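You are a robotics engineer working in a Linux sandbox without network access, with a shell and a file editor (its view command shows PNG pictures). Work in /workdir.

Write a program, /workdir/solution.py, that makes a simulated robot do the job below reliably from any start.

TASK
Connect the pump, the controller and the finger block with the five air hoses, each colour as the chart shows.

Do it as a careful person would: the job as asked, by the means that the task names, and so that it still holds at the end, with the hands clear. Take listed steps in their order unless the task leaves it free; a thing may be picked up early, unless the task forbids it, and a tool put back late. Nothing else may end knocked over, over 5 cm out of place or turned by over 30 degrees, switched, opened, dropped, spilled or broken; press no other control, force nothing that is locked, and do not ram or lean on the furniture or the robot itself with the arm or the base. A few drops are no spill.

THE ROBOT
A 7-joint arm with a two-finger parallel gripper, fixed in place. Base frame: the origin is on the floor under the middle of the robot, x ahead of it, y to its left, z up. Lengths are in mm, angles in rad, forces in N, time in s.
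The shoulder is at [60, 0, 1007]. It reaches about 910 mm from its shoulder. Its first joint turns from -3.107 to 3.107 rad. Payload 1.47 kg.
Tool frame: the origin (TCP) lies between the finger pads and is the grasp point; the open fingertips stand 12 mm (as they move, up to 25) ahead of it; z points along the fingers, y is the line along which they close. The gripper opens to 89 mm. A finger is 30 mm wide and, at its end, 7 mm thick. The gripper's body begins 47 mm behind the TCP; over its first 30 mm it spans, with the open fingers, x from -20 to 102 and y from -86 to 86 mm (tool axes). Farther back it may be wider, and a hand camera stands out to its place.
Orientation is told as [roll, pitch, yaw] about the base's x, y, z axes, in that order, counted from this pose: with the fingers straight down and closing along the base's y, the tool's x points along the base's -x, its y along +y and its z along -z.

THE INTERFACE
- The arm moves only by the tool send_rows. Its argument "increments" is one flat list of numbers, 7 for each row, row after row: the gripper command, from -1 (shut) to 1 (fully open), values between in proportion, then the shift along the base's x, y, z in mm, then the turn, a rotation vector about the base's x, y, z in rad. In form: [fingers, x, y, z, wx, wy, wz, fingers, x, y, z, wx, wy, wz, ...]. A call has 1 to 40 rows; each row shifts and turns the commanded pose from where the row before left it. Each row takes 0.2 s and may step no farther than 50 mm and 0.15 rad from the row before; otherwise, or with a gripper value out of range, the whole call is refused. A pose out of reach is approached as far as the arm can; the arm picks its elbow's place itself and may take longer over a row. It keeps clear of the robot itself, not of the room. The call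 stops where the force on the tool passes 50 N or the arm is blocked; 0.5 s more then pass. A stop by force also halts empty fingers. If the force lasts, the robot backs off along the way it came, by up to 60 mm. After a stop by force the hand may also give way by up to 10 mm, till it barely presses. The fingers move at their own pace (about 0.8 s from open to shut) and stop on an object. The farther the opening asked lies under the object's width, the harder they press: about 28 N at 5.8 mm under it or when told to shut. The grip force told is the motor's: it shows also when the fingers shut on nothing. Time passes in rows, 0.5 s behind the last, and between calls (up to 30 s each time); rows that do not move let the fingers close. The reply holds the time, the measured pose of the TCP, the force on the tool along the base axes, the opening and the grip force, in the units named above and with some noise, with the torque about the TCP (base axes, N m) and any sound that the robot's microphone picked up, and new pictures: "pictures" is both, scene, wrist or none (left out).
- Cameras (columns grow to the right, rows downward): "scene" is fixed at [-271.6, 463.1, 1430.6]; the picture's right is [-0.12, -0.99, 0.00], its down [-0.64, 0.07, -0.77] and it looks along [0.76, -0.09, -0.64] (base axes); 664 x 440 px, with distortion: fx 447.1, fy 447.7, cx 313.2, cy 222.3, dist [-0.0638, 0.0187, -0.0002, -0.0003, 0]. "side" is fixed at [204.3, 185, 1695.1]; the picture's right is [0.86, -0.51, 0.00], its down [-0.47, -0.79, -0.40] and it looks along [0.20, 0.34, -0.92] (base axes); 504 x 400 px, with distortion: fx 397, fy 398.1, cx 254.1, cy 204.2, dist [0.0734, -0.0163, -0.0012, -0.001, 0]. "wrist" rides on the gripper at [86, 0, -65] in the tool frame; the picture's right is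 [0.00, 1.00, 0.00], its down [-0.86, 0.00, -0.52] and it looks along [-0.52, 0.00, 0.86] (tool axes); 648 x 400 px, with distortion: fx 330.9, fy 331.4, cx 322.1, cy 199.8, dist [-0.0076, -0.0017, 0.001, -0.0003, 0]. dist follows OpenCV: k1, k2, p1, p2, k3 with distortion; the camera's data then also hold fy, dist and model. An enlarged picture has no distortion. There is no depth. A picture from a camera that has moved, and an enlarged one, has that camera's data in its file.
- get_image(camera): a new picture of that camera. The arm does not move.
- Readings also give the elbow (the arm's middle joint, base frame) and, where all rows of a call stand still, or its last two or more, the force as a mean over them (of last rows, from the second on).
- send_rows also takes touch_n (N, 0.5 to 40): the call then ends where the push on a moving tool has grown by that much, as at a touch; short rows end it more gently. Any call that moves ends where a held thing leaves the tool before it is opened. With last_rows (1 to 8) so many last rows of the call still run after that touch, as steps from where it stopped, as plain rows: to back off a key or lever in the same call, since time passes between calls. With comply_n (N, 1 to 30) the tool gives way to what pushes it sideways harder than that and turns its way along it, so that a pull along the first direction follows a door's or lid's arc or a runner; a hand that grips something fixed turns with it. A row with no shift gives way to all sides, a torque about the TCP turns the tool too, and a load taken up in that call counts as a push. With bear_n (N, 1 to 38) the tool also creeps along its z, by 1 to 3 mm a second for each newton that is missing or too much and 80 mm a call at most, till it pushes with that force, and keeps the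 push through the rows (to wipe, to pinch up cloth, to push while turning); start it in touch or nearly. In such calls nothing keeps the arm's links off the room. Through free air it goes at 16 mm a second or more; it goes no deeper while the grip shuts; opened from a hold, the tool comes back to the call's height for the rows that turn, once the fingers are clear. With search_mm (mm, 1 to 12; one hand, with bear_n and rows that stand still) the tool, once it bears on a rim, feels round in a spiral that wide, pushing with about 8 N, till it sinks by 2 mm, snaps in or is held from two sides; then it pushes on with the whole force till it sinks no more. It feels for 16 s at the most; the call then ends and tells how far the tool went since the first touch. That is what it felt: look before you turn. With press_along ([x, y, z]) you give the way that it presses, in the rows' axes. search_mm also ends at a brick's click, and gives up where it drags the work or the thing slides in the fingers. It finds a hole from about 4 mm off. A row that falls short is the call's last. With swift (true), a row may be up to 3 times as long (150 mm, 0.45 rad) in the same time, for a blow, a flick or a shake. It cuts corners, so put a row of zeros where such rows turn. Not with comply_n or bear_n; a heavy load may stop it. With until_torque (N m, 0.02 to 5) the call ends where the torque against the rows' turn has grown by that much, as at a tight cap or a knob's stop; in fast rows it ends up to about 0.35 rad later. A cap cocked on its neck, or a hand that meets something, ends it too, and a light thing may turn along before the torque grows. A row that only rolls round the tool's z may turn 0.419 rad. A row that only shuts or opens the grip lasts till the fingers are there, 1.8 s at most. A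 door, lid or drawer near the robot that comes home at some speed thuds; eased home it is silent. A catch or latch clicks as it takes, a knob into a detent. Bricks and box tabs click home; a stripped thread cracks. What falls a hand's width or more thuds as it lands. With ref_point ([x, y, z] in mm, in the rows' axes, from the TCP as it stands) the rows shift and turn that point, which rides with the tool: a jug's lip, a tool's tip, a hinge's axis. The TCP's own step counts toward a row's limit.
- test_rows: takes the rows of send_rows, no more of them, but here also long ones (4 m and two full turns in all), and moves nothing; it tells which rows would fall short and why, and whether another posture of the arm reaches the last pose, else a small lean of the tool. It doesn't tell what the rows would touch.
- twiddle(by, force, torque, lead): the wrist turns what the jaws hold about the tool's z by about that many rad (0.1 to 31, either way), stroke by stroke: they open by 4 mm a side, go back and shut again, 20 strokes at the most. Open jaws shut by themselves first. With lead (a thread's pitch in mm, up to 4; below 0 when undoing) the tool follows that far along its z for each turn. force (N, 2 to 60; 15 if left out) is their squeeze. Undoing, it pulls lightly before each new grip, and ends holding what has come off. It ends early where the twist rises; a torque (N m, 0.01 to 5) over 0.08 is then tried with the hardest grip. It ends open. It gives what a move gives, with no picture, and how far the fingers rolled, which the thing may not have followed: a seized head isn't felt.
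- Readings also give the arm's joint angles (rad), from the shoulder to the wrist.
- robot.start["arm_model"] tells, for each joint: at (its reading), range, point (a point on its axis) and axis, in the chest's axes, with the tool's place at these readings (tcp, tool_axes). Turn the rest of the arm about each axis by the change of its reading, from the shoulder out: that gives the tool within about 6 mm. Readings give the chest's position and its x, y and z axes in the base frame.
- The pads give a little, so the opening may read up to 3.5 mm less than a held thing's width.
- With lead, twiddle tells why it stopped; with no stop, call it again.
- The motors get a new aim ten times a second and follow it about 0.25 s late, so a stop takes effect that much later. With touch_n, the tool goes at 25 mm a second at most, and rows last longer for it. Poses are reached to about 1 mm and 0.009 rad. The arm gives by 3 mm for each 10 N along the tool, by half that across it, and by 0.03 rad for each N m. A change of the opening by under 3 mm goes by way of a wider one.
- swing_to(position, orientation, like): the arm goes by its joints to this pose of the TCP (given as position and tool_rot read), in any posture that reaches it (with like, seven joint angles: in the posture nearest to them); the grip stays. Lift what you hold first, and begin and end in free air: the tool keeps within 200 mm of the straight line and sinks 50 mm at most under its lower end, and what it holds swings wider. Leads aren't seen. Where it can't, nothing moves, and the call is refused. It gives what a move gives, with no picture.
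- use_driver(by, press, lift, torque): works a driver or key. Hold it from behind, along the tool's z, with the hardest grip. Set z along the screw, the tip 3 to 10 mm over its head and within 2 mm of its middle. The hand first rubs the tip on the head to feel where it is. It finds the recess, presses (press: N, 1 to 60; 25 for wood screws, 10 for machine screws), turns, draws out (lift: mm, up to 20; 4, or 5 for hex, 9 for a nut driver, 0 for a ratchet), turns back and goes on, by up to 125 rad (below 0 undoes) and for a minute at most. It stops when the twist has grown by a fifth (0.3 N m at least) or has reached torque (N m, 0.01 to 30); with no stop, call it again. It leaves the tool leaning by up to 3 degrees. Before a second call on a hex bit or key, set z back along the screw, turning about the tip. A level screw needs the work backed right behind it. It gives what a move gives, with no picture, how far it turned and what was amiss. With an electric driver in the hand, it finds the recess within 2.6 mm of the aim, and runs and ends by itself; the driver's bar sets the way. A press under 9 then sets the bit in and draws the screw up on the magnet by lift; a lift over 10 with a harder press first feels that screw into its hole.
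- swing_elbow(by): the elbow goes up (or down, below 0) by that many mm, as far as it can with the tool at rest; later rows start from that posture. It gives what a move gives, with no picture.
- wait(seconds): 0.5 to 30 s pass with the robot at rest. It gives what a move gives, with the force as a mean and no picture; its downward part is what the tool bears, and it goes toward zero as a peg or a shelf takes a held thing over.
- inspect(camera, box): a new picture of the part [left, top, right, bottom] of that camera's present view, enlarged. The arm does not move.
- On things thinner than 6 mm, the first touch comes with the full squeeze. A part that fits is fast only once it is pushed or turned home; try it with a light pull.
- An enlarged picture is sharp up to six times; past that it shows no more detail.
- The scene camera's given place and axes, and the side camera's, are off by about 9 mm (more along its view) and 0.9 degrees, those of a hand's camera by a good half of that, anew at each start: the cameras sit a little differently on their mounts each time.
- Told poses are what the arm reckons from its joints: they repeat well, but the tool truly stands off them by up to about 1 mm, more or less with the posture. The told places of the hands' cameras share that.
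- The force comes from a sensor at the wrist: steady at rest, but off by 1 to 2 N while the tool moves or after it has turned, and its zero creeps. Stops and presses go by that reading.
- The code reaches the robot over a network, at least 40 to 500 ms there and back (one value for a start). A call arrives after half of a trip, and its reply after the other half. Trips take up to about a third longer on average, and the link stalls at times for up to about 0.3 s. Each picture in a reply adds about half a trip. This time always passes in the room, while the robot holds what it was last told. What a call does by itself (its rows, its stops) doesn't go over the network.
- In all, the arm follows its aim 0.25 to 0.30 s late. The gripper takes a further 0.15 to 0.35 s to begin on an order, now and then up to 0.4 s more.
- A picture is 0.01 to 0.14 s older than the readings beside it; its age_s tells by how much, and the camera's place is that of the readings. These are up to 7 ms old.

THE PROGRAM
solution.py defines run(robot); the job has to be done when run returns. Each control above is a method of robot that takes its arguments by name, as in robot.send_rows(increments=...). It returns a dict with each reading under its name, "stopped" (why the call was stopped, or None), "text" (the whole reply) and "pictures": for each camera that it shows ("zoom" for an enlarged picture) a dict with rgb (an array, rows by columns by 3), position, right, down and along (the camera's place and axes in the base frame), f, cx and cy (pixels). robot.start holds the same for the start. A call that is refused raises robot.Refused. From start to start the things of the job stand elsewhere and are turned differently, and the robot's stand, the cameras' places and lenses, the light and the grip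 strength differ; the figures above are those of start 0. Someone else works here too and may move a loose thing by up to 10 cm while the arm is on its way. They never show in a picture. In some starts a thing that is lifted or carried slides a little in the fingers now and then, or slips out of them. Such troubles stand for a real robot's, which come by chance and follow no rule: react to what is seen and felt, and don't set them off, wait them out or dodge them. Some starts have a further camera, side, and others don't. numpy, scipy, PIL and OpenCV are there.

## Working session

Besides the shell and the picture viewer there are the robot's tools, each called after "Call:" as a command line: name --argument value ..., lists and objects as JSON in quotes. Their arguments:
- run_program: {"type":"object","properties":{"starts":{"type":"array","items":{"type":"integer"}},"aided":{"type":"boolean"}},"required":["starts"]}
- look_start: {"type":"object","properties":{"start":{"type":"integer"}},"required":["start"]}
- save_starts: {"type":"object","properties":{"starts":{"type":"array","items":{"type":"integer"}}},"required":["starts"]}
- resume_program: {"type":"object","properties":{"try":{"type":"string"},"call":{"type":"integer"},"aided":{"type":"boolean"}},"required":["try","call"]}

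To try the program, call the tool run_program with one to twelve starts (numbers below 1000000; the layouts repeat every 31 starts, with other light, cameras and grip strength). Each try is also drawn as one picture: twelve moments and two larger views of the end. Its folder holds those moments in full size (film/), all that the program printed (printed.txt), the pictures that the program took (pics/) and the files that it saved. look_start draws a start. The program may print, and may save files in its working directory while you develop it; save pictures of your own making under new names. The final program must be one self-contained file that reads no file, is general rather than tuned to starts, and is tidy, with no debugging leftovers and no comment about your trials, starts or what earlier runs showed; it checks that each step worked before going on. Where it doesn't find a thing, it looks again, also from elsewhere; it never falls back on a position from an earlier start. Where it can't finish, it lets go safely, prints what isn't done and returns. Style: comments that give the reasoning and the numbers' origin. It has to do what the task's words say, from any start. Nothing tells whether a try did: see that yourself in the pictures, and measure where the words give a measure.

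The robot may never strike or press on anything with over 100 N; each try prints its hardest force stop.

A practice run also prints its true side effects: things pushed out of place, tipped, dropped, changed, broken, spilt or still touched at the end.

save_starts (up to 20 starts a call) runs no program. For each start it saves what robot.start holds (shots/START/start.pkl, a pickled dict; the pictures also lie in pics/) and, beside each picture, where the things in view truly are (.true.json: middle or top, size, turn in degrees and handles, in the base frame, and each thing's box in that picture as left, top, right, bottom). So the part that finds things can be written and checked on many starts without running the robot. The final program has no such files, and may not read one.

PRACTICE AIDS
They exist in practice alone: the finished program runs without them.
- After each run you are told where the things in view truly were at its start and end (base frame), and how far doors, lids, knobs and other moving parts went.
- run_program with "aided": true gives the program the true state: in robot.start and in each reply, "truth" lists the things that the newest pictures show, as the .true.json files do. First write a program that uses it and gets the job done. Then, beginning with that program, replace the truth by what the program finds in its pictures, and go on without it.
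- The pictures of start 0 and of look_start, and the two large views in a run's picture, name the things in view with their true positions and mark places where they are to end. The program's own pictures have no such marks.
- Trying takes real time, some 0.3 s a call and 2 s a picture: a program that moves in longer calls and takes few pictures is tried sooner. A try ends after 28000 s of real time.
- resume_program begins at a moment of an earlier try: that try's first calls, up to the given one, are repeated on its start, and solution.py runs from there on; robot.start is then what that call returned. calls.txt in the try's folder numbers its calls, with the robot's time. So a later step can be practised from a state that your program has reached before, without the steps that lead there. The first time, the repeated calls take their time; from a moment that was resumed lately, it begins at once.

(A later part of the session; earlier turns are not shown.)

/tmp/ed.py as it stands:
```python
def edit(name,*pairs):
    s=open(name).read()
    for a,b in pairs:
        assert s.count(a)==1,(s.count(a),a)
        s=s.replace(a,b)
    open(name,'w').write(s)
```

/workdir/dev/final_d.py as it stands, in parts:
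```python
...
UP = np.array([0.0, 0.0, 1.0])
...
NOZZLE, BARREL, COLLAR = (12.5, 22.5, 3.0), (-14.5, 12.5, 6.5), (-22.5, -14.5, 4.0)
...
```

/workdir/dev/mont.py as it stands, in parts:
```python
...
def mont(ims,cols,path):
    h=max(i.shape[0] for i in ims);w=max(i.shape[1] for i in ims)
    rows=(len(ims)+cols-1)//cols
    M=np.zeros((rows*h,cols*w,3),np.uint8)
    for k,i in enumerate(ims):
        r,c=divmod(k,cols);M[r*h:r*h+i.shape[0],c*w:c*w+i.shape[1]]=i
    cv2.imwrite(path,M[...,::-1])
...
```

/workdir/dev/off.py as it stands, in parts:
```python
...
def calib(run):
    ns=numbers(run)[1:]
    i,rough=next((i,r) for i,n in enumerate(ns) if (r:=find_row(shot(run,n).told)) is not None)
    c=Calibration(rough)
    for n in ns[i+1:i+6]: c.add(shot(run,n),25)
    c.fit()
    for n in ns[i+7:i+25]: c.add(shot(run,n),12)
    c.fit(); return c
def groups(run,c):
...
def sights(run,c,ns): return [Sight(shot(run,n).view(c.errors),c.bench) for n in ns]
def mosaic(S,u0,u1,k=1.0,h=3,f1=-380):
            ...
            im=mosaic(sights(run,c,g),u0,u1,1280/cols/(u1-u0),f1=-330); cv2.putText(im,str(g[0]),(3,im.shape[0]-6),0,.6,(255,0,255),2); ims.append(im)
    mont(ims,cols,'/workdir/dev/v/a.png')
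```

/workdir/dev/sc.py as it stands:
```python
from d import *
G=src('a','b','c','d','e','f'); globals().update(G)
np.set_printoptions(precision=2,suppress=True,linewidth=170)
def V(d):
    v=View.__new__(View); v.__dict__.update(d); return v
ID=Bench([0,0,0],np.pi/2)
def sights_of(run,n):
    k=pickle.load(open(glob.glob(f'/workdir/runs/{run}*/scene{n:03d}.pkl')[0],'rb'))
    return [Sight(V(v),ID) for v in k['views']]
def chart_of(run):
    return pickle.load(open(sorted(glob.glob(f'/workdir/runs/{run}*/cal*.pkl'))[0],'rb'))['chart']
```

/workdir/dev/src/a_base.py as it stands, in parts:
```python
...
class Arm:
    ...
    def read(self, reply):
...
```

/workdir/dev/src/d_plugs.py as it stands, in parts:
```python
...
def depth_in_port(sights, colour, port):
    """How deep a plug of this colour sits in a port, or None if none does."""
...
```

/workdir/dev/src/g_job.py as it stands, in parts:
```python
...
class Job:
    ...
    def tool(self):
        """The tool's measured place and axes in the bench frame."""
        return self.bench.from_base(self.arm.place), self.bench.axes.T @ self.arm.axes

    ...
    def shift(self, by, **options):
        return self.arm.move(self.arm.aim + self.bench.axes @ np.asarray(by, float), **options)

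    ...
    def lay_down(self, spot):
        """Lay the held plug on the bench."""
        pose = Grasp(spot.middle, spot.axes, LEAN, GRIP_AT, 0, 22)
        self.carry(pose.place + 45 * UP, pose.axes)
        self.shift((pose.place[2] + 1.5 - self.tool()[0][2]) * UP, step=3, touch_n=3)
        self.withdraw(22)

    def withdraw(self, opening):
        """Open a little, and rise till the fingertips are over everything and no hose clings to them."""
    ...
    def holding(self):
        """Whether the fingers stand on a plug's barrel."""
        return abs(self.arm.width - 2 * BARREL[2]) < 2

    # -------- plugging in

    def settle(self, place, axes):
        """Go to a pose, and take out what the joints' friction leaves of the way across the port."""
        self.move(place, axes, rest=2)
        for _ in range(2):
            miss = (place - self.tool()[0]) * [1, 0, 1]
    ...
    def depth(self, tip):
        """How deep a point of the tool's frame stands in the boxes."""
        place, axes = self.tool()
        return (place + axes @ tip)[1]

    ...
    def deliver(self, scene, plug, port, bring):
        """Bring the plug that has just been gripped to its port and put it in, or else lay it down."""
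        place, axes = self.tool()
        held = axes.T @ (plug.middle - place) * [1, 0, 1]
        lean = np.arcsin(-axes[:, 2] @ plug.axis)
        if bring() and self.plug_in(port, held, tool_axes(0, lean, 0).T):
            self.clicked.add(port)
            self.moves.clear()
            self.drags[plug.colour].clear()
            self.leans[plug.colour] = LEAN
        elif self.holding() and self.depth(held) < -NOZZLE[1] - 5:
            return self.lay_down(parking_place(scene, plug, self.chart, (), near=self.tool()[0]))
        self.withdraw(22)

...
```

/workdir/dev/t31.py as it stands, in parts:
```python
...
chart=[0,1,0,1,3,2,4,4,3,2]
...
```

```bash
cd /workdir/dev; cat > t77.py <<'E'
from off import *
ims=[]
for d in sorted(glob.glob(f'/workdir/runs/{sys.argv[1]}_start*')):
    run=os.path.basename(d); c=calib(run); g=[x for x in groups(run,c)][-1]
    S=sights(run,c,g[:4]); chart=[0,1,0,1,3,2,4,4,3,2]
    seen=[depth_in_port(S,chart[p],p) is not None for p in range(10)]
    calls=open(d+'/calls.txt').read()
    print(run,'seated',sum(seen),'inspects',calls.count('inspect'),open(d+'/printed.txt').read().strip().replace('\n',' | '))
    im=mosaic(S,-50,540,426/590,h=45,f1=-270); cv2.putText(im,run[-3:],(3,im.shape[0]-6),0,.6,(255,0,255),2); ims.append(im)
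mont(ims,3,'/workdir/dev/v/a.png')
E
python3 t77.py 043
```

```text
043_start195 seated 10 inspects 21 All ten plugs are in their ports.
043_start197 seated 10 inspects 20 All ten plugs are in their ports.
043_start198 seated 10 inspects 21 All ten plugs are in their ports.
043_start199 seated 10 inspects 20 All ten plugs are in their ports.
043_start200 seated 10 inspects 21 All ten plugs are in their ports.
043_start201 seated 10 inspects 21 All ten plugs are in their ports.
043_start202 seated 10 inspects 21 All ten plugs are in their ports.
043_start205 seated 10 inspects 20 All ten plugs are in their ports.
043_start215 seated 10 inspects 22 All ten plugs are in their ports.
043_start218 seated 10 inspects 20 All ten plugs are in their ports.
043_start220 seated 9 inspects 30 All ten plugs are in their ports.
043_start224 seated 10 inspects 21 All ten plugs are in their ports.
```

View /workdir/dev/v/a.png

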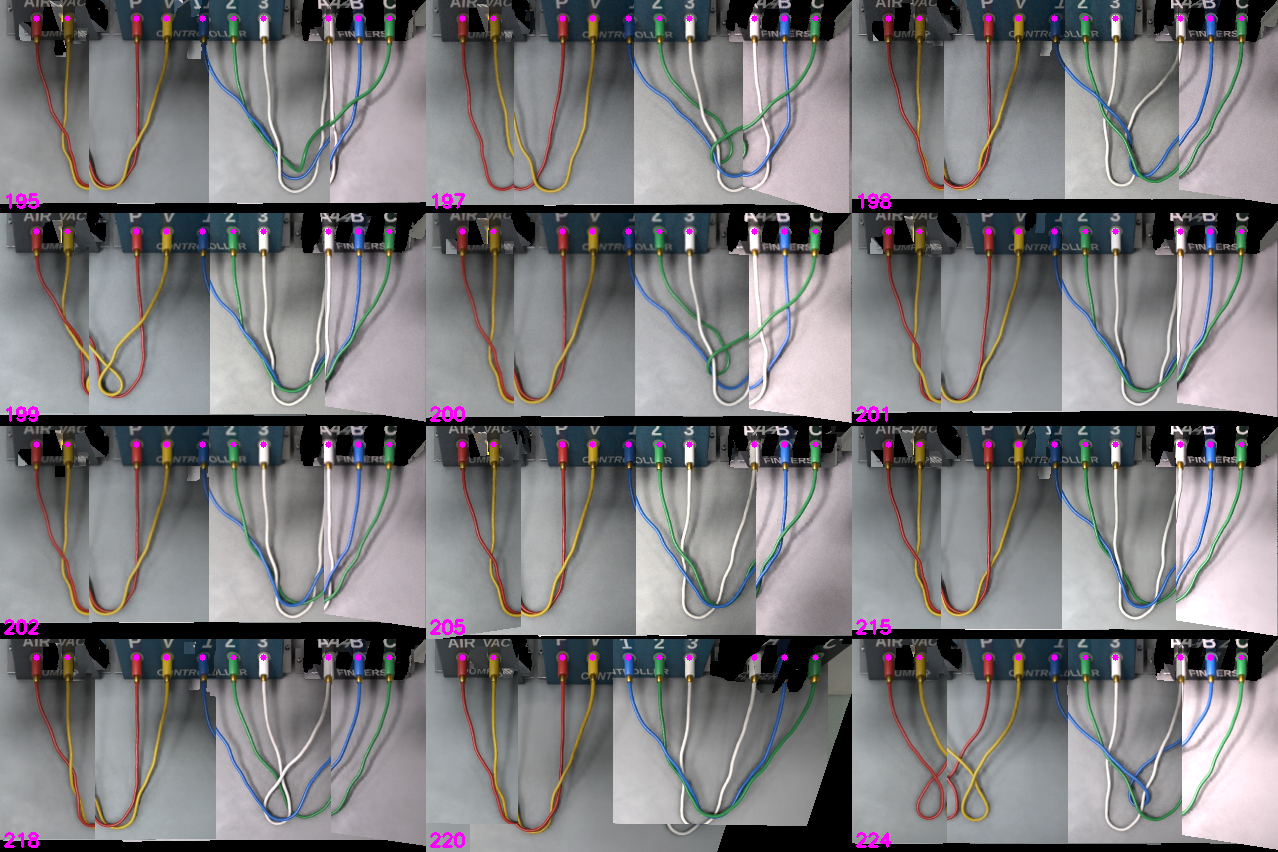

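```bash
cd /workdir/dev/src; python3 - <<'E'
exec(open('/tmp/ed.py').read())
edit("g_job.py",
('''        self.shift((pose.place[2] + 1.5 - self.tool()[0][2]) * UP, step=3, touch_n=3)
        self.withdraw(22)
''','''        if not self.slipped():
            self.shift((pose.place[2] + 1.5 - self.tool()[0][2]) * UP, step=3, touch_n=3)
        self.withdraw(22)
'''),
('''        return abs(self.arm.width - 2 * BARREL[2]) < 2
''','''        return abs(self.arm.width - 2 * BARREL[2]) < 2

    def slipped(self):
        """Whether the plug that was gripped has left the fingers. The next survey finds it again."""
        if not self.holding():
            print("A plug slipped out of the fingers and has to be picked up again.")
        return not self.holding()
'''),
('''        elif self.holding() and self.depth(held) < -NOZZLE[1] - 5:
''','''        elif not self.slipped() and self.depth(held) < -NOZZLE[1] - 5:
'''))
E
cd /workdir; sh dev/mkfinal.sh; awk 'length>120' solution.py | wc -l; grep -n -E "open\(|log\(|keep\(|pickle|truth" solution.py; diff dev/final_d.py solution.py; cp solution.py dev/final_e.py; cp -r dev/src dev/src_044
```

```text
unused top: []
unused attrs: set()
1747 lines
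0
1466c1466,1467
<         self.shift((pose.place[2] + 1.5 - self.tool()[0][2]) * UP, step=3, touch_n=3)
---
>         if not self.slipped():
>             self.shift((pose.place[2] + 1.5 - self.tool()[0][2]) * UP, step=3, touch_n=3)
1490a1492,1497
>     def slipped(self):
>         """Whether the plug that was gripped has left the fingers. The next survey finds it again."""
>         if not self.holding():
>             print("A plug slipped out of the fingers and has to be picked up again.")
>         return not self.holding()
> 
1578c1585
<         elif self.holding() and self.depth(held) < -NOZZLE[1] - 5:
---
>         elif not self.slipped() and self.depth(held) < -NOZZLE[1] - 5:
```

Call:
run_program --starts '[221,234,235,238,240,241,274,213,206,208,211,222]'

```text
start 221: the program ran to its end; ended at 789 s after 372 calls; force stops 0; side effects: none; picture: runs/044_start221/film.png
truly, at the start (base frame, mm): red air hose middle [185.0, 349.0, 744.0]; red hose plug middle [304.0, 411.0, 746.0], turned -71.0 degrees; red hose plug middle [317.0, 391.0, 746.0], turned -66.0 degrees; yellow air hose middle [142.0, 394.0, 744.0]; yellow hose plug middle [233.0, 498.0, 746.0], turned -51.0 degrees; yellow hose plug middle [258.0, 464.0, 746.0], turned -48.0 degrees; blue air hose middle [484.0, 150.0, 743.0]; blue hose plug middle [576.0, 238.0, 749.0], turned -62.0 degrees; blue hose plug middle [569.0, 257.0, 746.0], turned -31.0 degrees; green air hose middle [290.0, 328.0, 743.0]; green hose plug middle [400.0, 409.0, 746.0], turned -63.0 degrees; green hose plug middle [421.0, 368.0, 746.0], turned -63.0 degrees; white air hose middle [465.0, 195.0, 746.0]; white hose plug middle [460.0, 333.0, 746.0], turned -3.0 degrees; white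 hose plug middle [485.0, 328.0, 746.0], turned 0.0 degrees; hose chart middle [655.0, 554.0, 956.0], turned -47.0 degrees
truly, at the end (base frame, mm): red air hose middle [238.0, 444.0, 764.0]; red hose plug middle [277.0, 591.0, 785.0], turned -45.0 degrees; red hose plug middle [375.0, 492.0, 785.0], turned -45.0 degrees; yellow air hose middle [251.0, 434.0, 764.0]; yellow hose plug middle [308.0, 560.0, 784.0], turned -46.0 degrees; yellow hose plug middle [404.0, 463.0, 785.0], turned -46.0 degrees; blue air hose middle [439.0, 273.0, 768.0]; blue hose plug middle [593.0, 275.0, 785.0], turned -46.0 degrees; blue hose plug middle [440.0, 427.0, 785.0], turned -44.0 degrees; green air hose middle [468.0, 244.0, 770.0]; green hose plug middle [622.0, 245.0, 785.0], turned -46.0 degrees; green hose plug middle [470.0, 397.0, 785.0], turned -45.0 degrees; white air hose middle [435.0, 244.0, 762.0]; white hose plug middle [499.0, 368.0, 785.0], turned -45.0 degrees; white hose plug middle [563.0, 304.0, 785.0], turned -45.0 degrees; hose chart middle [655.0, 554.0, 956.0], turned -47.0 degrees
All ten plugs are in their ports.

start 234: the program ran to its end; ended at 789 s after 318 calls; force stops 0; side effects: none; picture: runs/044_start234/film.png
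truly, at the start (base frame, mm): red air hose middle [182.0, 466.0, 743.0]; red hose plug middle [301.0, 537.0, 746.0], turned -64.0 degrees; red hose plug middle [314.0, 497.0, 746.0], turned -70.0 degrees; yellow air hose middle [126.0, 420.0, 747.0]; yellow hose plug middle [148.0, 549.0, 746.0], turned -178.0 degrees; yellow hose plug middle [126.0, 560.0, 747.0], turned 173.0 degrees; blue air hose middle [403.0, 190.0, 743.0]; blue hose plug middle [488.0, 299.0, 746.0], turned -48.0 degrees; blue hose plug middle [519.0, 265.0, 746.0], turned -48.0 degrees; green air hose middle [200.0, 375.0, 745.0]; green hose plug middle [328.0, 424.0, 746.0], turned -78.0 degrees; green hose plug middle [338.0, 385.0, 746.0], turned -77.0 degrees; white air hose middle [348.0, 291.0, 743.0]; white hose plug middle [430.0, 402.0, 746.0], turned -46.0 degrees; white hose plug middle [462.0, 368.0, 746.0], turned -46.0 degrees
truly, at the end (base frame, mm): red air hose middle [197.0, 485.0, 761.0]; red hose plug middle [241.0, 626.0, 784.0], turned -45.0 degrees; red hose plug middle [339.0, 528.0, 784.0], turned -46.0 degrees; yellow air hose middle [229.0, 452.0, 768.0]; yellow hose plug middle [369.0, 498.0, 785.0], turned 134.0 degrees; yellow hose plug middle [272.0, 595.0, 785.0], turned 135.0 degrees; blue air hose middle [393.0, 297.0, 766.0]; blue hose plug middle [405.0, 462.0, 785.0], turned -44.0 degrees; blue hose plug middle [557.0, 310.0, 785.0], turned -45.0 degrees; green air hose middle [422.0, 269.0, 762.0]; green hose plug middle [434.0, 433.0, 785.0], turned -45.0 degrees; green hose plug middle [587.0, 280.0, 785.0], turned -46.0 degrees; white air hose middle [405.0, 273.0, 764.0]; white hose plug middle [464.0, 403.0, 785.0], turned -45.0 degrees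; white hose plug middle [527.0, 339.0, 785.0], turned -45.0 degrees; vent riser middle [20.0, 727.0, 775.0], turned -45.0 degrees
All ten plugs are in their ports.

start 235: the program ran to its end; ended at 785 s after 370 calls; force stops 0; side effects: none; picture: runs/044_start235/film.png
truly, at the start (base frame, mm): red air hose middle [243.0, 344.0, 743.0]; red hose plug middle [310.0, 461.0, 746.0], turned -38.0 degrees; red hose plug middle [324.0, 452.0, 746.0], turned -28.0 degrees; yellow air hose middle [209.0, 412.0, 743.0]; yellow hose plug middle [271.0, 535.0, 746.0], turned -36.0 degrees; yellow hose plug middle [308.0, 507.0, 746.0], turned -36.0 degrees; blue air hose middle [453.0, 183.0, 743.0]; blue hose plug middle [554.0, 281.0, 746.0], turned -76.0 degrees; blue hose plug middle [565.0, 236.0, 746.0], turned -76.0 degrees; green air hose middle [282.0, 312.0, 745.0]; green hose plug middle [396.0, 402.0, 746.0], turned -58.0 degrees; green hose plug middle [404.0, 352.0, 746.0], turned -54.0 degrees; white air hose middle [382.0, 190.0, 743.0]; white hose plug middle [451.0, 309.0, 746.0], turned -40.0 degrees; white hose plug middle [487.0, 279.0, 746.0], turned -40.0 degrees
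truly, at the end (base frame, mm): red air hose middle [239.0, 443.0, 764.0]; red hose plug middle [277.0, 590.0, 785.0], turned -44.0 degrees; red hose plug middle [375.0, 492.0, 785.0], turned -46.0 degrees; yellow air hose middle [251.0, 436.0, 765.0]; yellow hose plug middle [307.0, 559.0, 784.0], turned -46.0 degrees; yellow hose plug middle [404.0, 463.0, 784.0], turned -46.0 degrees; blue air hose middle [443.0, 251.0, 769.0]; blue hose plug middle [440.0, 427.0, 785.0], turned -45.0 degrees; blue hose plug middle [593.0, 275.0, 784.0], turned -45.0 degrees; green air hose middle [454.0, 237.0, 767.0]; green hose plug middle [470.0, 398.0, 785.0], turned -45.0 degrees; green hose plug middle [622.0, 245.0, 785.0], turned -45.0 degrees; white air hose middle [434.0, 246.0, 761.0]; white hose plug middle [499.0, 368.0, 784.0], turned -45.0 degrees; white hose plug middle [563.0, 304.0, 784.0], turned -45.0 degrees; vent riser middle [55.0, 692.0, 775.0], turned -45.0 degrees
All ten plugs are in their ports.

start 238: the program ran to its end; ended at 1179 s after 521 calls; force stops 0; side effects: none; picture: runs/044_start238/film.png
truly, at the start (base frame, mm): red air hose middle [326.0, -6.0, 745.0]; red hose plug middle [461.0, 55.0, 752.0], turned -75.0 degrees; red hose plug middle [457.0, -29.0, 747.0], turned -81.0 degrees; yellow air hose middle [394.0, 69.0, 743.0]; yellow hose plug middle [527.0, 100.0, 746.0], turned -84.0 degrees; yellow hose plug middle [532.0, 55.0, 746.0], turned -84.0 degrees; blue air hose middle [356.0, -299.0, 743.0]; blue hose plug middle [471.0, -223.0, 746.0], turned -66.0 degrees; blue hose plug middle [490.0, -265.0, 746.0], turned -66.0 degrees; green air hose middle [395.0, -18.0, 746.0]; green hose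 plug middle [533.0, 7.0, 746.0], turned -86.0 degrees; green hose plug middle [527.0, -62.0, 746.0], turned -101.0 degrees; white air hose middle [415.0, -93.0, 748.0]; white hose plug middle [550.0, -114.0, 746.0], turned -105.0 degrees; white hose plug middle [540.0, -146.0, 747.0], turned -106.0 degrees; vent riser middle [478.0, 450.0, 775.0], turned -90.0 degrees
truly, at the end (base frame, mm): red air hose middle [439.0, 119.0, 771.0]; red hose plug middle [563.0, 221.0, 785.0], turned -88.0 degrees; red hose plug middle [563.0, 83.0, 785.0], turned -90.0 degrees; yellow air hose middle [432.0, 113.0, 761.0]; yellow hose plug middle [563.0, 178.0, 785.0], turned -90.0 degrees; yellow hose plug middle [563.0, 41.0, 784.0], turned -90.0 degrees; blue air hose middle [455.0, -124.0, 763.0]; blue hose plug middle [563.0, -9.0, 785.0], turned -90.0 degrees; blue hose plug middle [563.0, -225.0, 785.0], turned -90.0 degrees; green air hose middle [439.0, -158.0, 764.0]; green hose plug middle [563.0, -51.0, 784.0], turned -90.0 degrees; green hose plug middle [563.0, -266.0, 785.0], turned -91.0 degrees; white air hose middle [441.0, -110.0, 763.0]; white hose plug middle [563.0, -93.0, 785.0], turned -89.0 degrees; white hose plug middle [563.0, -183.0, 785.0], turned -90.0 degrees; hose chart middle [813.0, -56.0, 956.0], turned -94.0 degrees
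All ten plugs are in their ports.

start 240: the program ran to its end; ended at 1471 s after 585 calls; force stops 0; side effects: none; picture: runs/044_start240/film.png
truly, at the start (base frame, mm): red air hose middle [212.0, 405.0, 744.0]; red hose plug middle [333.0, 468.0, 746.0], turned -72.0 degrees; red hose plug middle [349.0, 424.0, 746.0], turned -71.0 degrees; yellow air hose middle [214.0, 418.0, 746.0]; yellow hose plug middle [231.0, 553.0, 746.0], turned -16.0 degrees; yellow hose plug middle [274.0, 542.0, 747.0], turned -23.0 degrees; blue air hose middle [471.0, 186.0, 743.0]; blue hose plug middle [565.0, 287.0, 746.0], turned -53.0 degrees; blue hose plug middle [593.0, 250.0, 746.0], turned -53.0 degrees; green air hose middle [325.0, 347.0, 743.0]; green hose plug middle [435.0, 430.0, 746.0], turned -63.0 degrees; green hose plug middle [456.0, 389.0, 746.0], turned -63.0 degrees; white air hose middle [408.0, 248.0, 743.0]; white hose plug middle [492.0, 356.0, 746.0], turned -47.0 degrees; white hose plug middle [523.0, 322.0, 746.0], turned -47.0 degrees; hose chart middle [652.0, 608.0, 956.0], turned -46.0 degrees
truly, at the end (base frame, mm): red air hose middle [264.0, 496.0, 763.0]; red hose plug middle [312.0, 626.0, 785.0], turned -46.0 degrees; red hose plug middle [410.0, 528.0, 784.0], turned -46.0 degrees; yellow air hose middle [309.0, 451.0, 763.0]; yellow hose plug middle [343.0, 595.0, 785.0], turned -44.0 degrees; yellow hose plug middle [440.0, 498.0, 785.0], turned -46.0 degrees; blue air hose middle [463.0, 298.0, 766.0]; blue hose plug middle [475.0, 463.0, 785.0], turned -45.0 degrees; blue hose plug middle [628.0, 310.0, 785.0], turned -46.0 degrees; green air hose middle [493.0, 336.0, 796.0]; green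 hose plug middle [657.0, 280.0, 785.0], turned -47.0 degrees; green hose plug middle [505.0, 433.0, 785.0], turned 119.0 degrees; white air hose middle [471.0, 279.0, 761.0]; white hose plug middle [535.0, 403.0, 784.0], turned -45.0 degrees; white hose plug middle [598.0, 340.0, 785.0], turned -45.0 degrees; hose chart middle [652.0, 608.0, 956.0], turned -46.0 degrees
A plug slipped out of the fingers and has to be picked up again.
All ten plugs are in their ports.

start 241: the program ran to its end; ended at 616 s after 272 calls; force stops 0; side effects: none; picture: runs/044_start241/film.png
truly, at the start (base frame, mm): red air hose middle [273.0, 420.0, 743.0]; red hose plug middle [362.0, 525.0, 746.0], turned -50.0 degrees; red hose plug middle [392.0, 489.0, 746.0], turned -50.0 degrees; yellow air hose middle [149.0, 404.0, 743.0]; yellow hose plug middle [239.0, 508.0, 746.0], turned -50.0 degrees; yellow hose plug middle [268.0, 473.0, 746.0], turned -50.0 degrees; blue air hose middle [496.0, 171.0, 743.0]; blue hose plug middle [594.0, 268.0, 746.0], turned -55.0 degrees; blue hose plug middle [620.0, 231.0, 746.0], turned -55.0 degrees; green air hose middle [376.0, 333.0, 743.0]; green hose plug middle [439.0, 454.0, 746.0], turned -36.0 degrees; green hose plug middle [477.0, 428.0, 746.0], turned -36.0 degrees; white air hose middle [434.0, 288.0, 743.0]; white hose plug middle [508.0, 404.0, 746.0], turned -43.0 degrees; white hose plug middle [541.0, 372.0, 746.0], turned -43.0 degrees
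truly, at the end (base frame, mm): red air hose middle [279.0, 475.0, 764.0]; red hose plug middle [312.0, 626.0, 785.0], turned -45.0 degrees; red hose plug middle [410.0, 528.0, 784.0], turned -44.0 degrees; yellow air hose middle [291.0, 462.0, 763.0]; yellow hose plug middle [343.0, 595.0, 784.0], turned -45.0 degrees; yellow hose plug middle [440.0, 498.0, 785.0], turned -45.0 degrees; blue air hose middle [472.0, 291.0, 764.0]; blue hose plug middle [475.0, 462.0, 785.0], turned -45.0 degrees; blue hose plug middle [628.0, 310.0, 784.0], turned -45.0 degrees; green air hose middle [485.0, 278.0, 765.0]; green hose plug middle [505.0, 433.0, 784.0], turned -45.0 degrees; green hose plug middle [658.0, 280.0, 785.0], turned -46.0 degrees; white air hose middle [472.0, 278.0, 759.0]; white hose plug middle [535.0, 403.0, 784.0], turned -45.0 degrees; white hose plug middle [598.0, 340.0, 784.0], turned -45.0 degrees; vent riser middle [91.0, 727.0, 775.0], turned -45.0 degrees
All ten plugs are in their ports.

start 274: the program ran to its end; ended at 1064 s after 446 calls; force stops 0; side effects: none; picture: runs/044_start274/film.png
truly, at the start (base frame, mm): red air hose middle [214.0, 482.0, 746.0]; red hose plug middle [327.0, 539.0, 747.0], turned 124.0 degrees; red hose plug middle [351.0, 504.0, 748.0], turned 95.0 degrees; yellow air hose middle [289.0, 484.0, 744.0]; yellow hose plug middle [309.0, 623.0, 746.0], turned -18.0 degrees; yellow hose plug middle [366.0, 598.0, 746.0], turned -21.0 degrees; blue air hose middle [499.0, 221.0, 743.0]; blue hose plug middle [577.0, 335.0, 746.0], turned -44.0 degrees; blue hose plug middle [610.0, 302.0, 746.0], turned -44.0 degrees; green air hose middle [302.0, 388.0, 744.0]; green hose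 plug middle [392.0, 477.0, 747.0], turned -58.0 degrees; green hose plug middle [419.0, 470.0, 746.0], turned -49.0 degrees; white air hose middle [464.0, 324.0, 743.0]; white hose plug middle [544.0, 435.0, 746.0], turned -45.0 degrees; white hose plug middle [576.0, 403.0, 746.0], turned -45.0 degrees
truly, at the end (base frame, mm): red air hose middle [267.0, 556.0, 766.0]; red hose plug middle [410.0, 598.0, 784.0], turned 135.0 degrees; red hose plug middle [312.0, 697.0, 785.0], turned 135.0 degrees; yellow air hose middle [367.0, 500.0, 782.0]; yellow hose plug middle [343.0, 665.0, 785.0], turned -43.0 degrees; yellow hose plug middle [440.0, 568.0, 784.0], turned -44.0 degrees; blue air hose middle [467.0, 366.0, 763.0]; blue hose plug middle [475.0, 533.0, 785.0], turned -44.0 degrees; blue hose plug middle [628.0, 381.0, 784.0], turned -45.0 degrees; green air hose middle [483.0, 352.0, 771.0]; green hose plug middle [505.0, 504.0, 785.0], turned -45.0 degrees; green hose plug middle [657.0, 351.0, 785.0], turned -46.0 degrees; white air hose middle [477.0, 344.0, 761.0]; white hose plug middle [535.0, 474.0, 784.0], turned -45.0 degrees; white hose plug middle [598.0, 410.0, 785.0], turned -45.0 degrees; hose chart middle [625.0, 687.0, 956.0], turned -52.0 degrees
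A plug slipped out of the fingers and has to be picked up again.
All ten plugs are in their ports.

start 213: the program ran to its end; ended at 1533 s after 610 calls; force stops 0; side effects: none; picture: runs/044_start213/film.png
truly, at the start (base frame, mm): red air hose middle [326.0, 344.0, 743.0]; red hose plug middle [416.0, 447.0, 746.0], turned -51.0 degrees; red hose plug middle [445.0, 411.0, 746.0], turned -51.0 degrees; yellow air hose middle [208.0, 362.0, 743.0]; yellow hose plug middle [309.0, 456.0, 746.0], turned -57.0 degrees; yellow hose plug middle [334.0, 417.0, 746.0], turned -57.0 degrees; blue air hose middle [456.0, 143.0, 744.0]; blue hose plug middle [583.0, 181.0, 747.0], turned -86.0 degrees; blue hose plug middle [593.0, 162.0, 746.0], turned -73.0 degrees; green air hose middle [413.0, 253.0, 743.0]; green hose plug middle [464.0, 380.0, 746.0], turned -31.0 degrees; green hose plug middle [504.0, 356.0, 746.0], turned -31.0 degrees; white air hose middle [487.0, 207.0, 744.0]; white hose plug middle [590.0, 301.0, 746.0], turned -56.0 degrees; white hose plug middle [612.0, 260.0, 746.0], turned -56.0 degrees; finger core middle [81.0, 583.0, 767.0], turned -45.0 degrees
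truly, at the end (base frame, mm): red air hose middle [350.0, 404.0, 762.0]; red hose plug middle [382.0, 555.0, 785.0], turned -45.0 degrees; red hose plug middle [481.0, 457.0, 784.0], turned -45.0 degrees; yellow air hose middle [360.0, 393.0, 763.0]; yellow hose plug middle [414.0, 524.0, 785.0], turned -45.0 degrees; yellow hose plug middle [511.0, 427.0, 784.0], turned -45.0 degrees; blue air hose middle [535.0, 227.0, 766.0]; blue hose plug middle [546.0, 392.0, 785.0], turned -45.0 degrees; blue hose plug middle [699.0, 239.0, 785.0], turned -45.0 degrees; green air hose middle [423.0, 193.0, 739.0]; green hose plug middle [575.0, 361.0, 785.0], turned -44.0 degrees; green hose plug middle [368.0, 70.0, 609.0], turned -175.0 degrees; white air hose middle [543.0, 216.0, 766.0]; white hose plug middle [606.0, 332.0, 785.0], turned 135.0 degrees; white hose plug middle [668.0, 268.0, 784.0], turned 135.0 degrees; hose chart middle [732.0, 549.0, 956.0], turned -45.0 degrees
Not done: no way was found to get the remaining plugs in. Ports not connected: none.

start 206: the program ran to its end; ended at 685 s after 281 calls; force stops 0; side effects: none; picture: runs/044_start206/film.png
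truly, at the start (base frame, mm): red air hose middle [186.0, 457.0, 743.0]; red hose plug middle [252.0, 577.0, 746.0], turned -38.0 degrees; red hose plug middle [288.0, 549.0, 746.0], turned -38.0 degrees; yellow air hose middle [80.0, 628.0, 743.0]; yellow hose plug middle [191.0, 710.0, 746.0], turned -63.0 degrees; yellow hose plug middle [211.0, 668.0, 746.0], turned -63.0 degrees; blue air hose middle [475.0, 220.0, 743.0]; blue hose plug middle [485.0, 357.0, 746.0], turned -14.0 degrees; blue hose plug middle [530.0, 346.0, 746.0], turned -14.0 degrees; green air hose middle [253.0, 418.0, 747.0]; green hose plug middle [328.0, 524.0, 746.0], turned -34.0 degrees; green hose plug middle [366.0, 499.0, 746.0], turned -34.0 degrees; white air hose middle [260.0, 326.0, 743.0]; white hose plug middle [330.0, 444.0, 746.0], turned -40.0 degrees; white hose plug middle [365.0, 414.0, 746.0], turned -40.0 degrees
truly, at the end (base frame, mm): red air hose middle [209.0, 546.0, 763.0]; red hose plug middle [241.0, 697.0, 785.0], turned -45.0 degrees; red hose plug middle [339.0, 598.0, 785.0], turned -45.0 degrees; yellow air hose middle [219.0, 535.0, 763.0]; yellow hose plug middle [272.0, 666.0, 785.0], turned -45.0 degrees; yellow hose plug middle [369.0, 569.0, 785.0], turned -45.0 degrees; blue air hose middle [410.0, 359.0, 764.0]; blue hose plug middle [405.0, 533.0, 785.0], turned -44.0 degrees; blue hose plug middle [557.0, 381.0, 785.0], turned -45.0 degrees; green air hose middle [429.0, 364.0, 771.0]; green hose plug middle [587.0, 351.0, 785.0], turned -46.0 degrees; green hose plug middle [434.0, 504.0, 785.0], turned -45.0 degrees; white air hose middle [403.0, 347.0, 762.0]; white hose plug middle [464.0, 474.0, 785.0], turned -45.0 degrees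; white hose plug middle [527.0, 410.0, 785.0], turned -45.0 degrees; vent riser middle [20.0, 798.0, 775.0], turned -45.0 degrees
A plug slipped out of the fingers and has to be picked up again.
A plug slipped out of the fingers and has to be picked up again.
All ten plugs are in their ports.

start 208: the program ran to its end; ended at 1009 s after 451 calls; force stops 0; side effects: none; picture: runs/044_start208/film.png
truly, at the start (base frame, mm): red air hose middle [347.0, 134.0, 743.0]; red hose plug middle [479.0, 96.0, 746.0], turned -115.0 degrees; red hose plug middle [460.0, 55.0, 746.0], turned -115.0 degrees; yellow air hose middle [321.0, 226.0, 743.0]; yellow hose plug middle [459.0, 221.0, 746.0], turned -102.0 degrees; yellow hose plug middle [449.0, 176.0, 746.0], turned -102.0 degrees; blue air hose middle [297.0, -210.0, 743.0]; blue hose plug middle [433.0, -185.0, 746.0], turned -89.0 degrees; blue hose plug middle [433.0, -231.0, 746.0], turned -89.0 degrees; green air hose middle [418.0, 13.0, 750.0]; green hose plug middle [541.0, 71.0, 746.0], turned -111.0 degrees; green hose plug middle [525.0, 27.0, 746.0], turned -111.0 degrees; white air hose middle [385.0, -68.0, 743.0]; white hose plug middle [521.0, -87.0, 746.0], turned -107.0 degrees; white hose plug middle [507.0, -131.0, 746.0], turned -107.0 degrees; vent riser middle [478.0, 450.0, 775.0], turned -90.0 degrees
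truly, at the end (base frame, mm): red air hose middle [442.0, 153.0, 764.0]; red hose plug middle [563.0, 83.0, 784.0], turned -91.0 degrees; red hose plug middle [563.0, 222.0, 784.0], turned -90.0 degrees; yellow air hose middle [432.0, 109.0, 760.0]; yellow hose plug middle [563.0, 178.0, 785.0], turned -90.0 degrees; yellow hose plug middle [563.0, 41.0, 784.0], turned -91.0 degrees; blue air hose middle [442.0, -140.0, 767.0]; blue hose plug middle [563.0, -10.0, 785.0], turned -87.0 degrees; blue hose plug middle [563.0, -225.0, 785.0], turned -90.0 degrees; green air hose middle [453.0, -161.0, 767.0]; green hose plug middle [563.0, -51.0, 785.0], turned -90.0 degrees; green hose plug middle [563.0, -266.0, 785.0], turned -92.0 degrees; white air hose middle [431.0, -130.0, 762.0]; white hose plug middle [563.0, -93.0, 785.0], turned -90.0 degrees; white hose plug middle [563.0, -183.0, 784.0], turned -90.0 degrees; hose chart middle [773.0, -86.0, 956.0], turned -87.0 degrees
A plug slipped out of the fingers and has to be picked up again.
All ten plugs are in their ports.

start 211: the program ran to its end; ended at 526 s after 244 calls; force stops 0; side effects: none; picture: runs/044_start211/film.png
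truly, at the start (base frame, mm): red air hose middle [207.0, 517.0, 743.0]; red hose plug middle [330.0, 578.0, 746.0], turned -73.0 degrees; red hose plug middle [343.0, 534.0, 746.0], turned -73.0 degrees; yellow air hose middle [136.0, 592.0, 743.0]; yellow hose plug middle [253.0, 664.0, 746.0], turned -68.0 degrees; yellow hose plug middle [270.0, 621.0, 746.0], turned -68.0 degrees; blue air hose middle [469.0, 305.0, 743.0]; blue hose plug middle [572.0, 396.0, 746.0], turned -58.0 degrees; blue hose plug middle [597.0, 357.0, 746.0], turned -58.0 degrees; green air hose middle [312.0, 400.0, 743.0]; green hose plug middle [385.0, 517.0, 746.0], turned -41.0 degrees; green hose plug middle [419.0, 486.0, 746.0], turned -41.0 degrees; white air hose middle [363.0, 323.0, 743.0]; white hose plug middle [455.0, 425.0, 746.0], turned -51.0 degrees; white hose plug middle [484.0, 389.0, 746.0], turned -51.0 degrees; finger core middle [10.0, 724.0, 767.0], turned -45.0 degrees
truly, at the end (base frame, mm): red air hose middle [279.0, 546.0, 762.0]; red hose plug middle [312.0, 697.0, 785.0], turned -45.0 degrees; red hose plug middle [410.0, 598.0, 784.0], turned -45.0 degrees; yellow air hose middle [289.0, 535.0, 764.0]; yellow hose plug middle [343.0, 666.0, 785.0], turned -45.0 degrees; yellow hose plug middle [440.0, 569.0, 785.0], turned -46.0 degrees; blue air hose middle [464.0, 368.0, 766.0]; blue hose plug middle [476.0, 533.0, 785.0], turned -44.0 degrees; blue hose plug middle [628.0, 381.0, 784.0], turned -45.0 degrees; green air hose middle [494.0, 338.0, 767.0]; green hose plug middle [505.0, 503.0, 785.0], turned -44.0 degrees; green hose plug middle [658.0, 351.0, 785.0], turned -46.0 degrees; white air hose middle [476.0, 345.0, 762.0]; white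 hose plug middle [535.0, 474.0, 785.0], turned -45.0 degrees; white hose plug middle [598.0, 410.0, 785.0], turned -45.0 degrees; hose chart middle [671.0, 628.0, 956.0], turned -52.0 degrees
All ten plugs are in their ports.

start 222: the program ran to its end; ended at 672 s after 284 calls; force stops 0; side effects: none; picture: runs/044_start222/film.png
truly, at the start (base frame, mm): red air hose middle [248.0, 424.0, 743.0]; red hose plug middle [323.0, 538.0, 747.0], turned -44.0 degrees; red hose plug middle [356.0, 509.0, 746.0], turned -42.0 degrees; yellow air hose middle [269.0, 500.0, 744.0]; yellow hose plug middle [302.0, 634.0, 746.0], turned -20.0 degrees; yellow hose plug middle [342.0, 615.0, 746.0], turned -25.0 degrees; blue air hose middle [472.0, 281.0, 743.0]; blue hose plug middle [561.0, 386.0, 746.0], turned -50.0 degrees; blue hose plug middle [591.0, 351.0, 746.0], turned -50.0 degrees; green air hose middle [344.0, 434.0, 743.0]; green hose plug middle [438.0, 539.0, 746.0], turned -63.0 degrees; green hose plug middle [459.0, 498.0, 746.0], turned -63.0 degrees; white air hose middle [409.0, 355.0, 743.0]; white hose plug middle [505.0, 453.0, 746.0], turned -54.0 degrees; white hose plug middle [532.0, 416.0, 746.0], turned -54.0 degrees
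truly, at the end (base frame, mm): red air hose middle [269.0, 554.0, 763.0]; red hose plug middle [312.0, 697.0, 785.0], turned -46.0 degrees; red hose plug middle [410.0, 598.0, 784.0], turned -45.0 degrees; yellow air hose middle [296.0, 527.0, 763.0]; yellow hose plug middle [343.0, 666.0, 784.0], turned -45.0 degrees; yellow hose plug middle [440.0, 569.0, 785.0], turned -45.0 degrees; blue air hose middle [476.0, 359.0, 767.0]; blue hose plug middle [476.0, 533.0, 785.0], turned -44.0 degrees; blue hose plug middle [628.0, 381.0, 785.0], turned -46.0 degrees; green air hose middle [488.0, 344.0, 767.0]; green hose plug middle [505.0, 503.0, 785.0], turned -45.0 degrees; green hose plug middle [657.0, 351.0, 785.0], turned -46.0 degrees; white air hose middle [464.0, 359.0, 761.0]; white hose plug middle [535.0, 474.0, 785.0], turned -45.0 degrees; white hose plug middle [598.0, 410.0, 785.0], turned -45.0 degrees; hose chart middle [670.0, 670.0, 956.0], turned -36.0 degrees
All ten plugs are in their ports.
```

View /workdir/runs/044_start213/film.png

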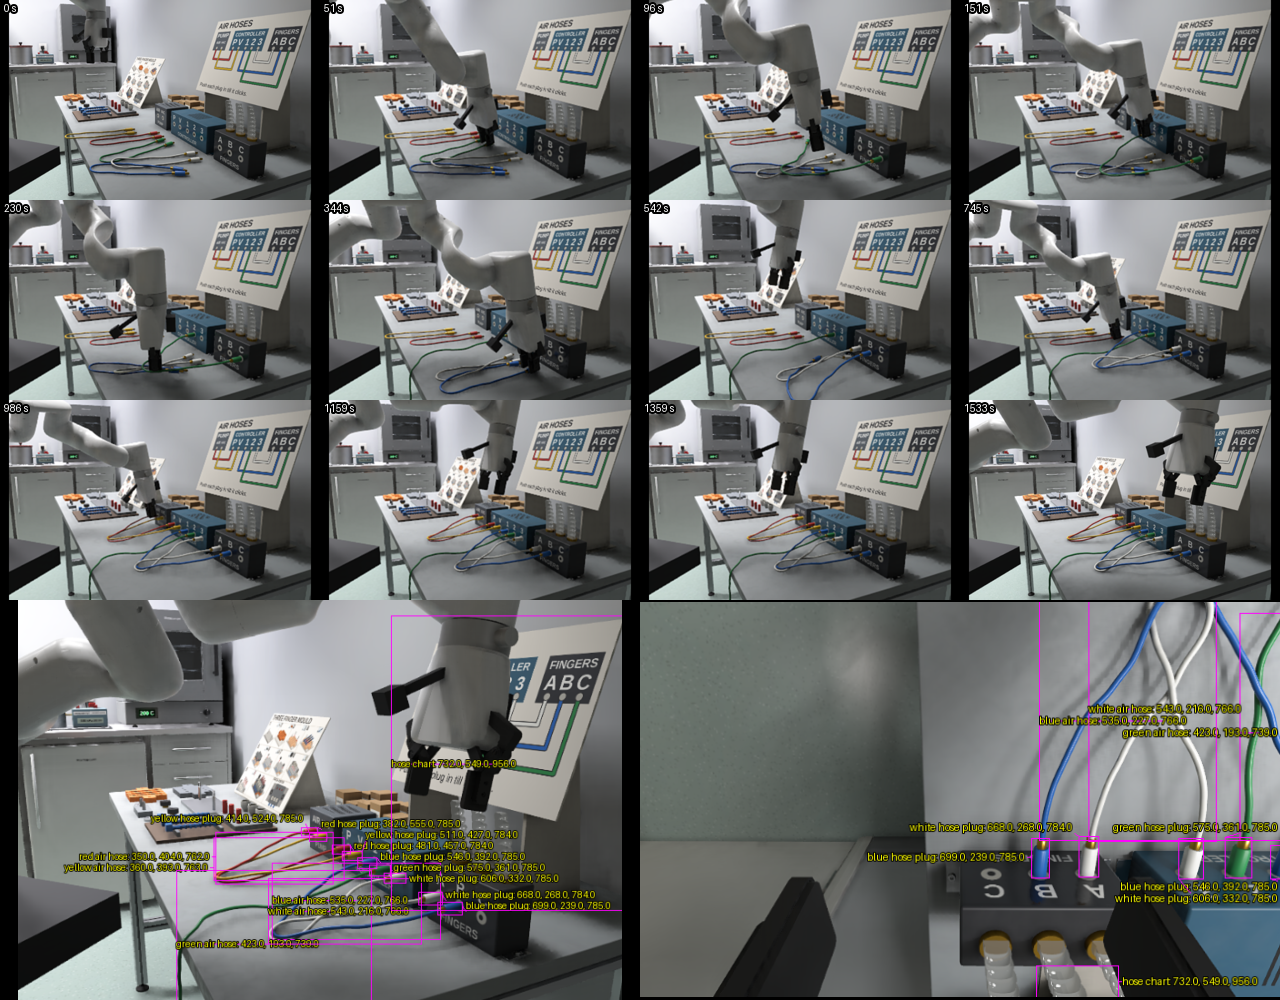

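```bash
cd /workdir/dev; python3 off.py 044_start213 -40 640 0 420 4; cp v/a.png v/b.png; grep -n inspect ../runs/044_start213/calls.txt | tr '\n' ';'; ls ../runs/044_start213/pics | grep zoom.png | tr '\n' ' '; ls ../runs/044_start240/pics | grep zoom.png | tr '\n' ' '
```

```text
20:20 61.4 s inspect;49:49 141.6 s inspect;54:54 149.4 s inspect;108:108 304.5 s inspect;125:125 352.2 s inspect;170:170 463.1 s inspect;222:222 601.8 s inspect;278:278 747.9 s inspect;301:301 807.0 s inspect;327:327 868.7 s inspect;352:352 924.4 s inspect;378:378 979.7 s inspect;027_zoom.png 065_zoom.png 071_zoom.png 135_zoom.png 155_zoom.png 205_zoom.png 261_zoom.png 322_zoom.png 346_zoom.png 373_zoom.png 399_zoom.png 426_zoom.png 047_zoom.png 072_zoom.png 098_zoom.png 120_zoom.png 130_zoom.png 137_zoom.png 146_zoom.png 152_zoom.png 198_zoom.png 239_zoom.png 257_zoom.png 295_zoom.png 378_zoom.png 397_zoom.png 530_zoom.png 566_zoom.png 582_zoom.png 584_zoom.png 586_zoom.png 588_zoom.png 590_zoom.png 592_zoom.png 594_zoom.png 596_zoom.png 598_zoom.png 600_zoom.png 623_zoom.png 625_zoom.png 627_zoom.png 629_zoom.png 631_zoom.png 633_zoom.png 635_zoom.png 637_zoom.png 639_zoom.png 641_zoom.png 
```

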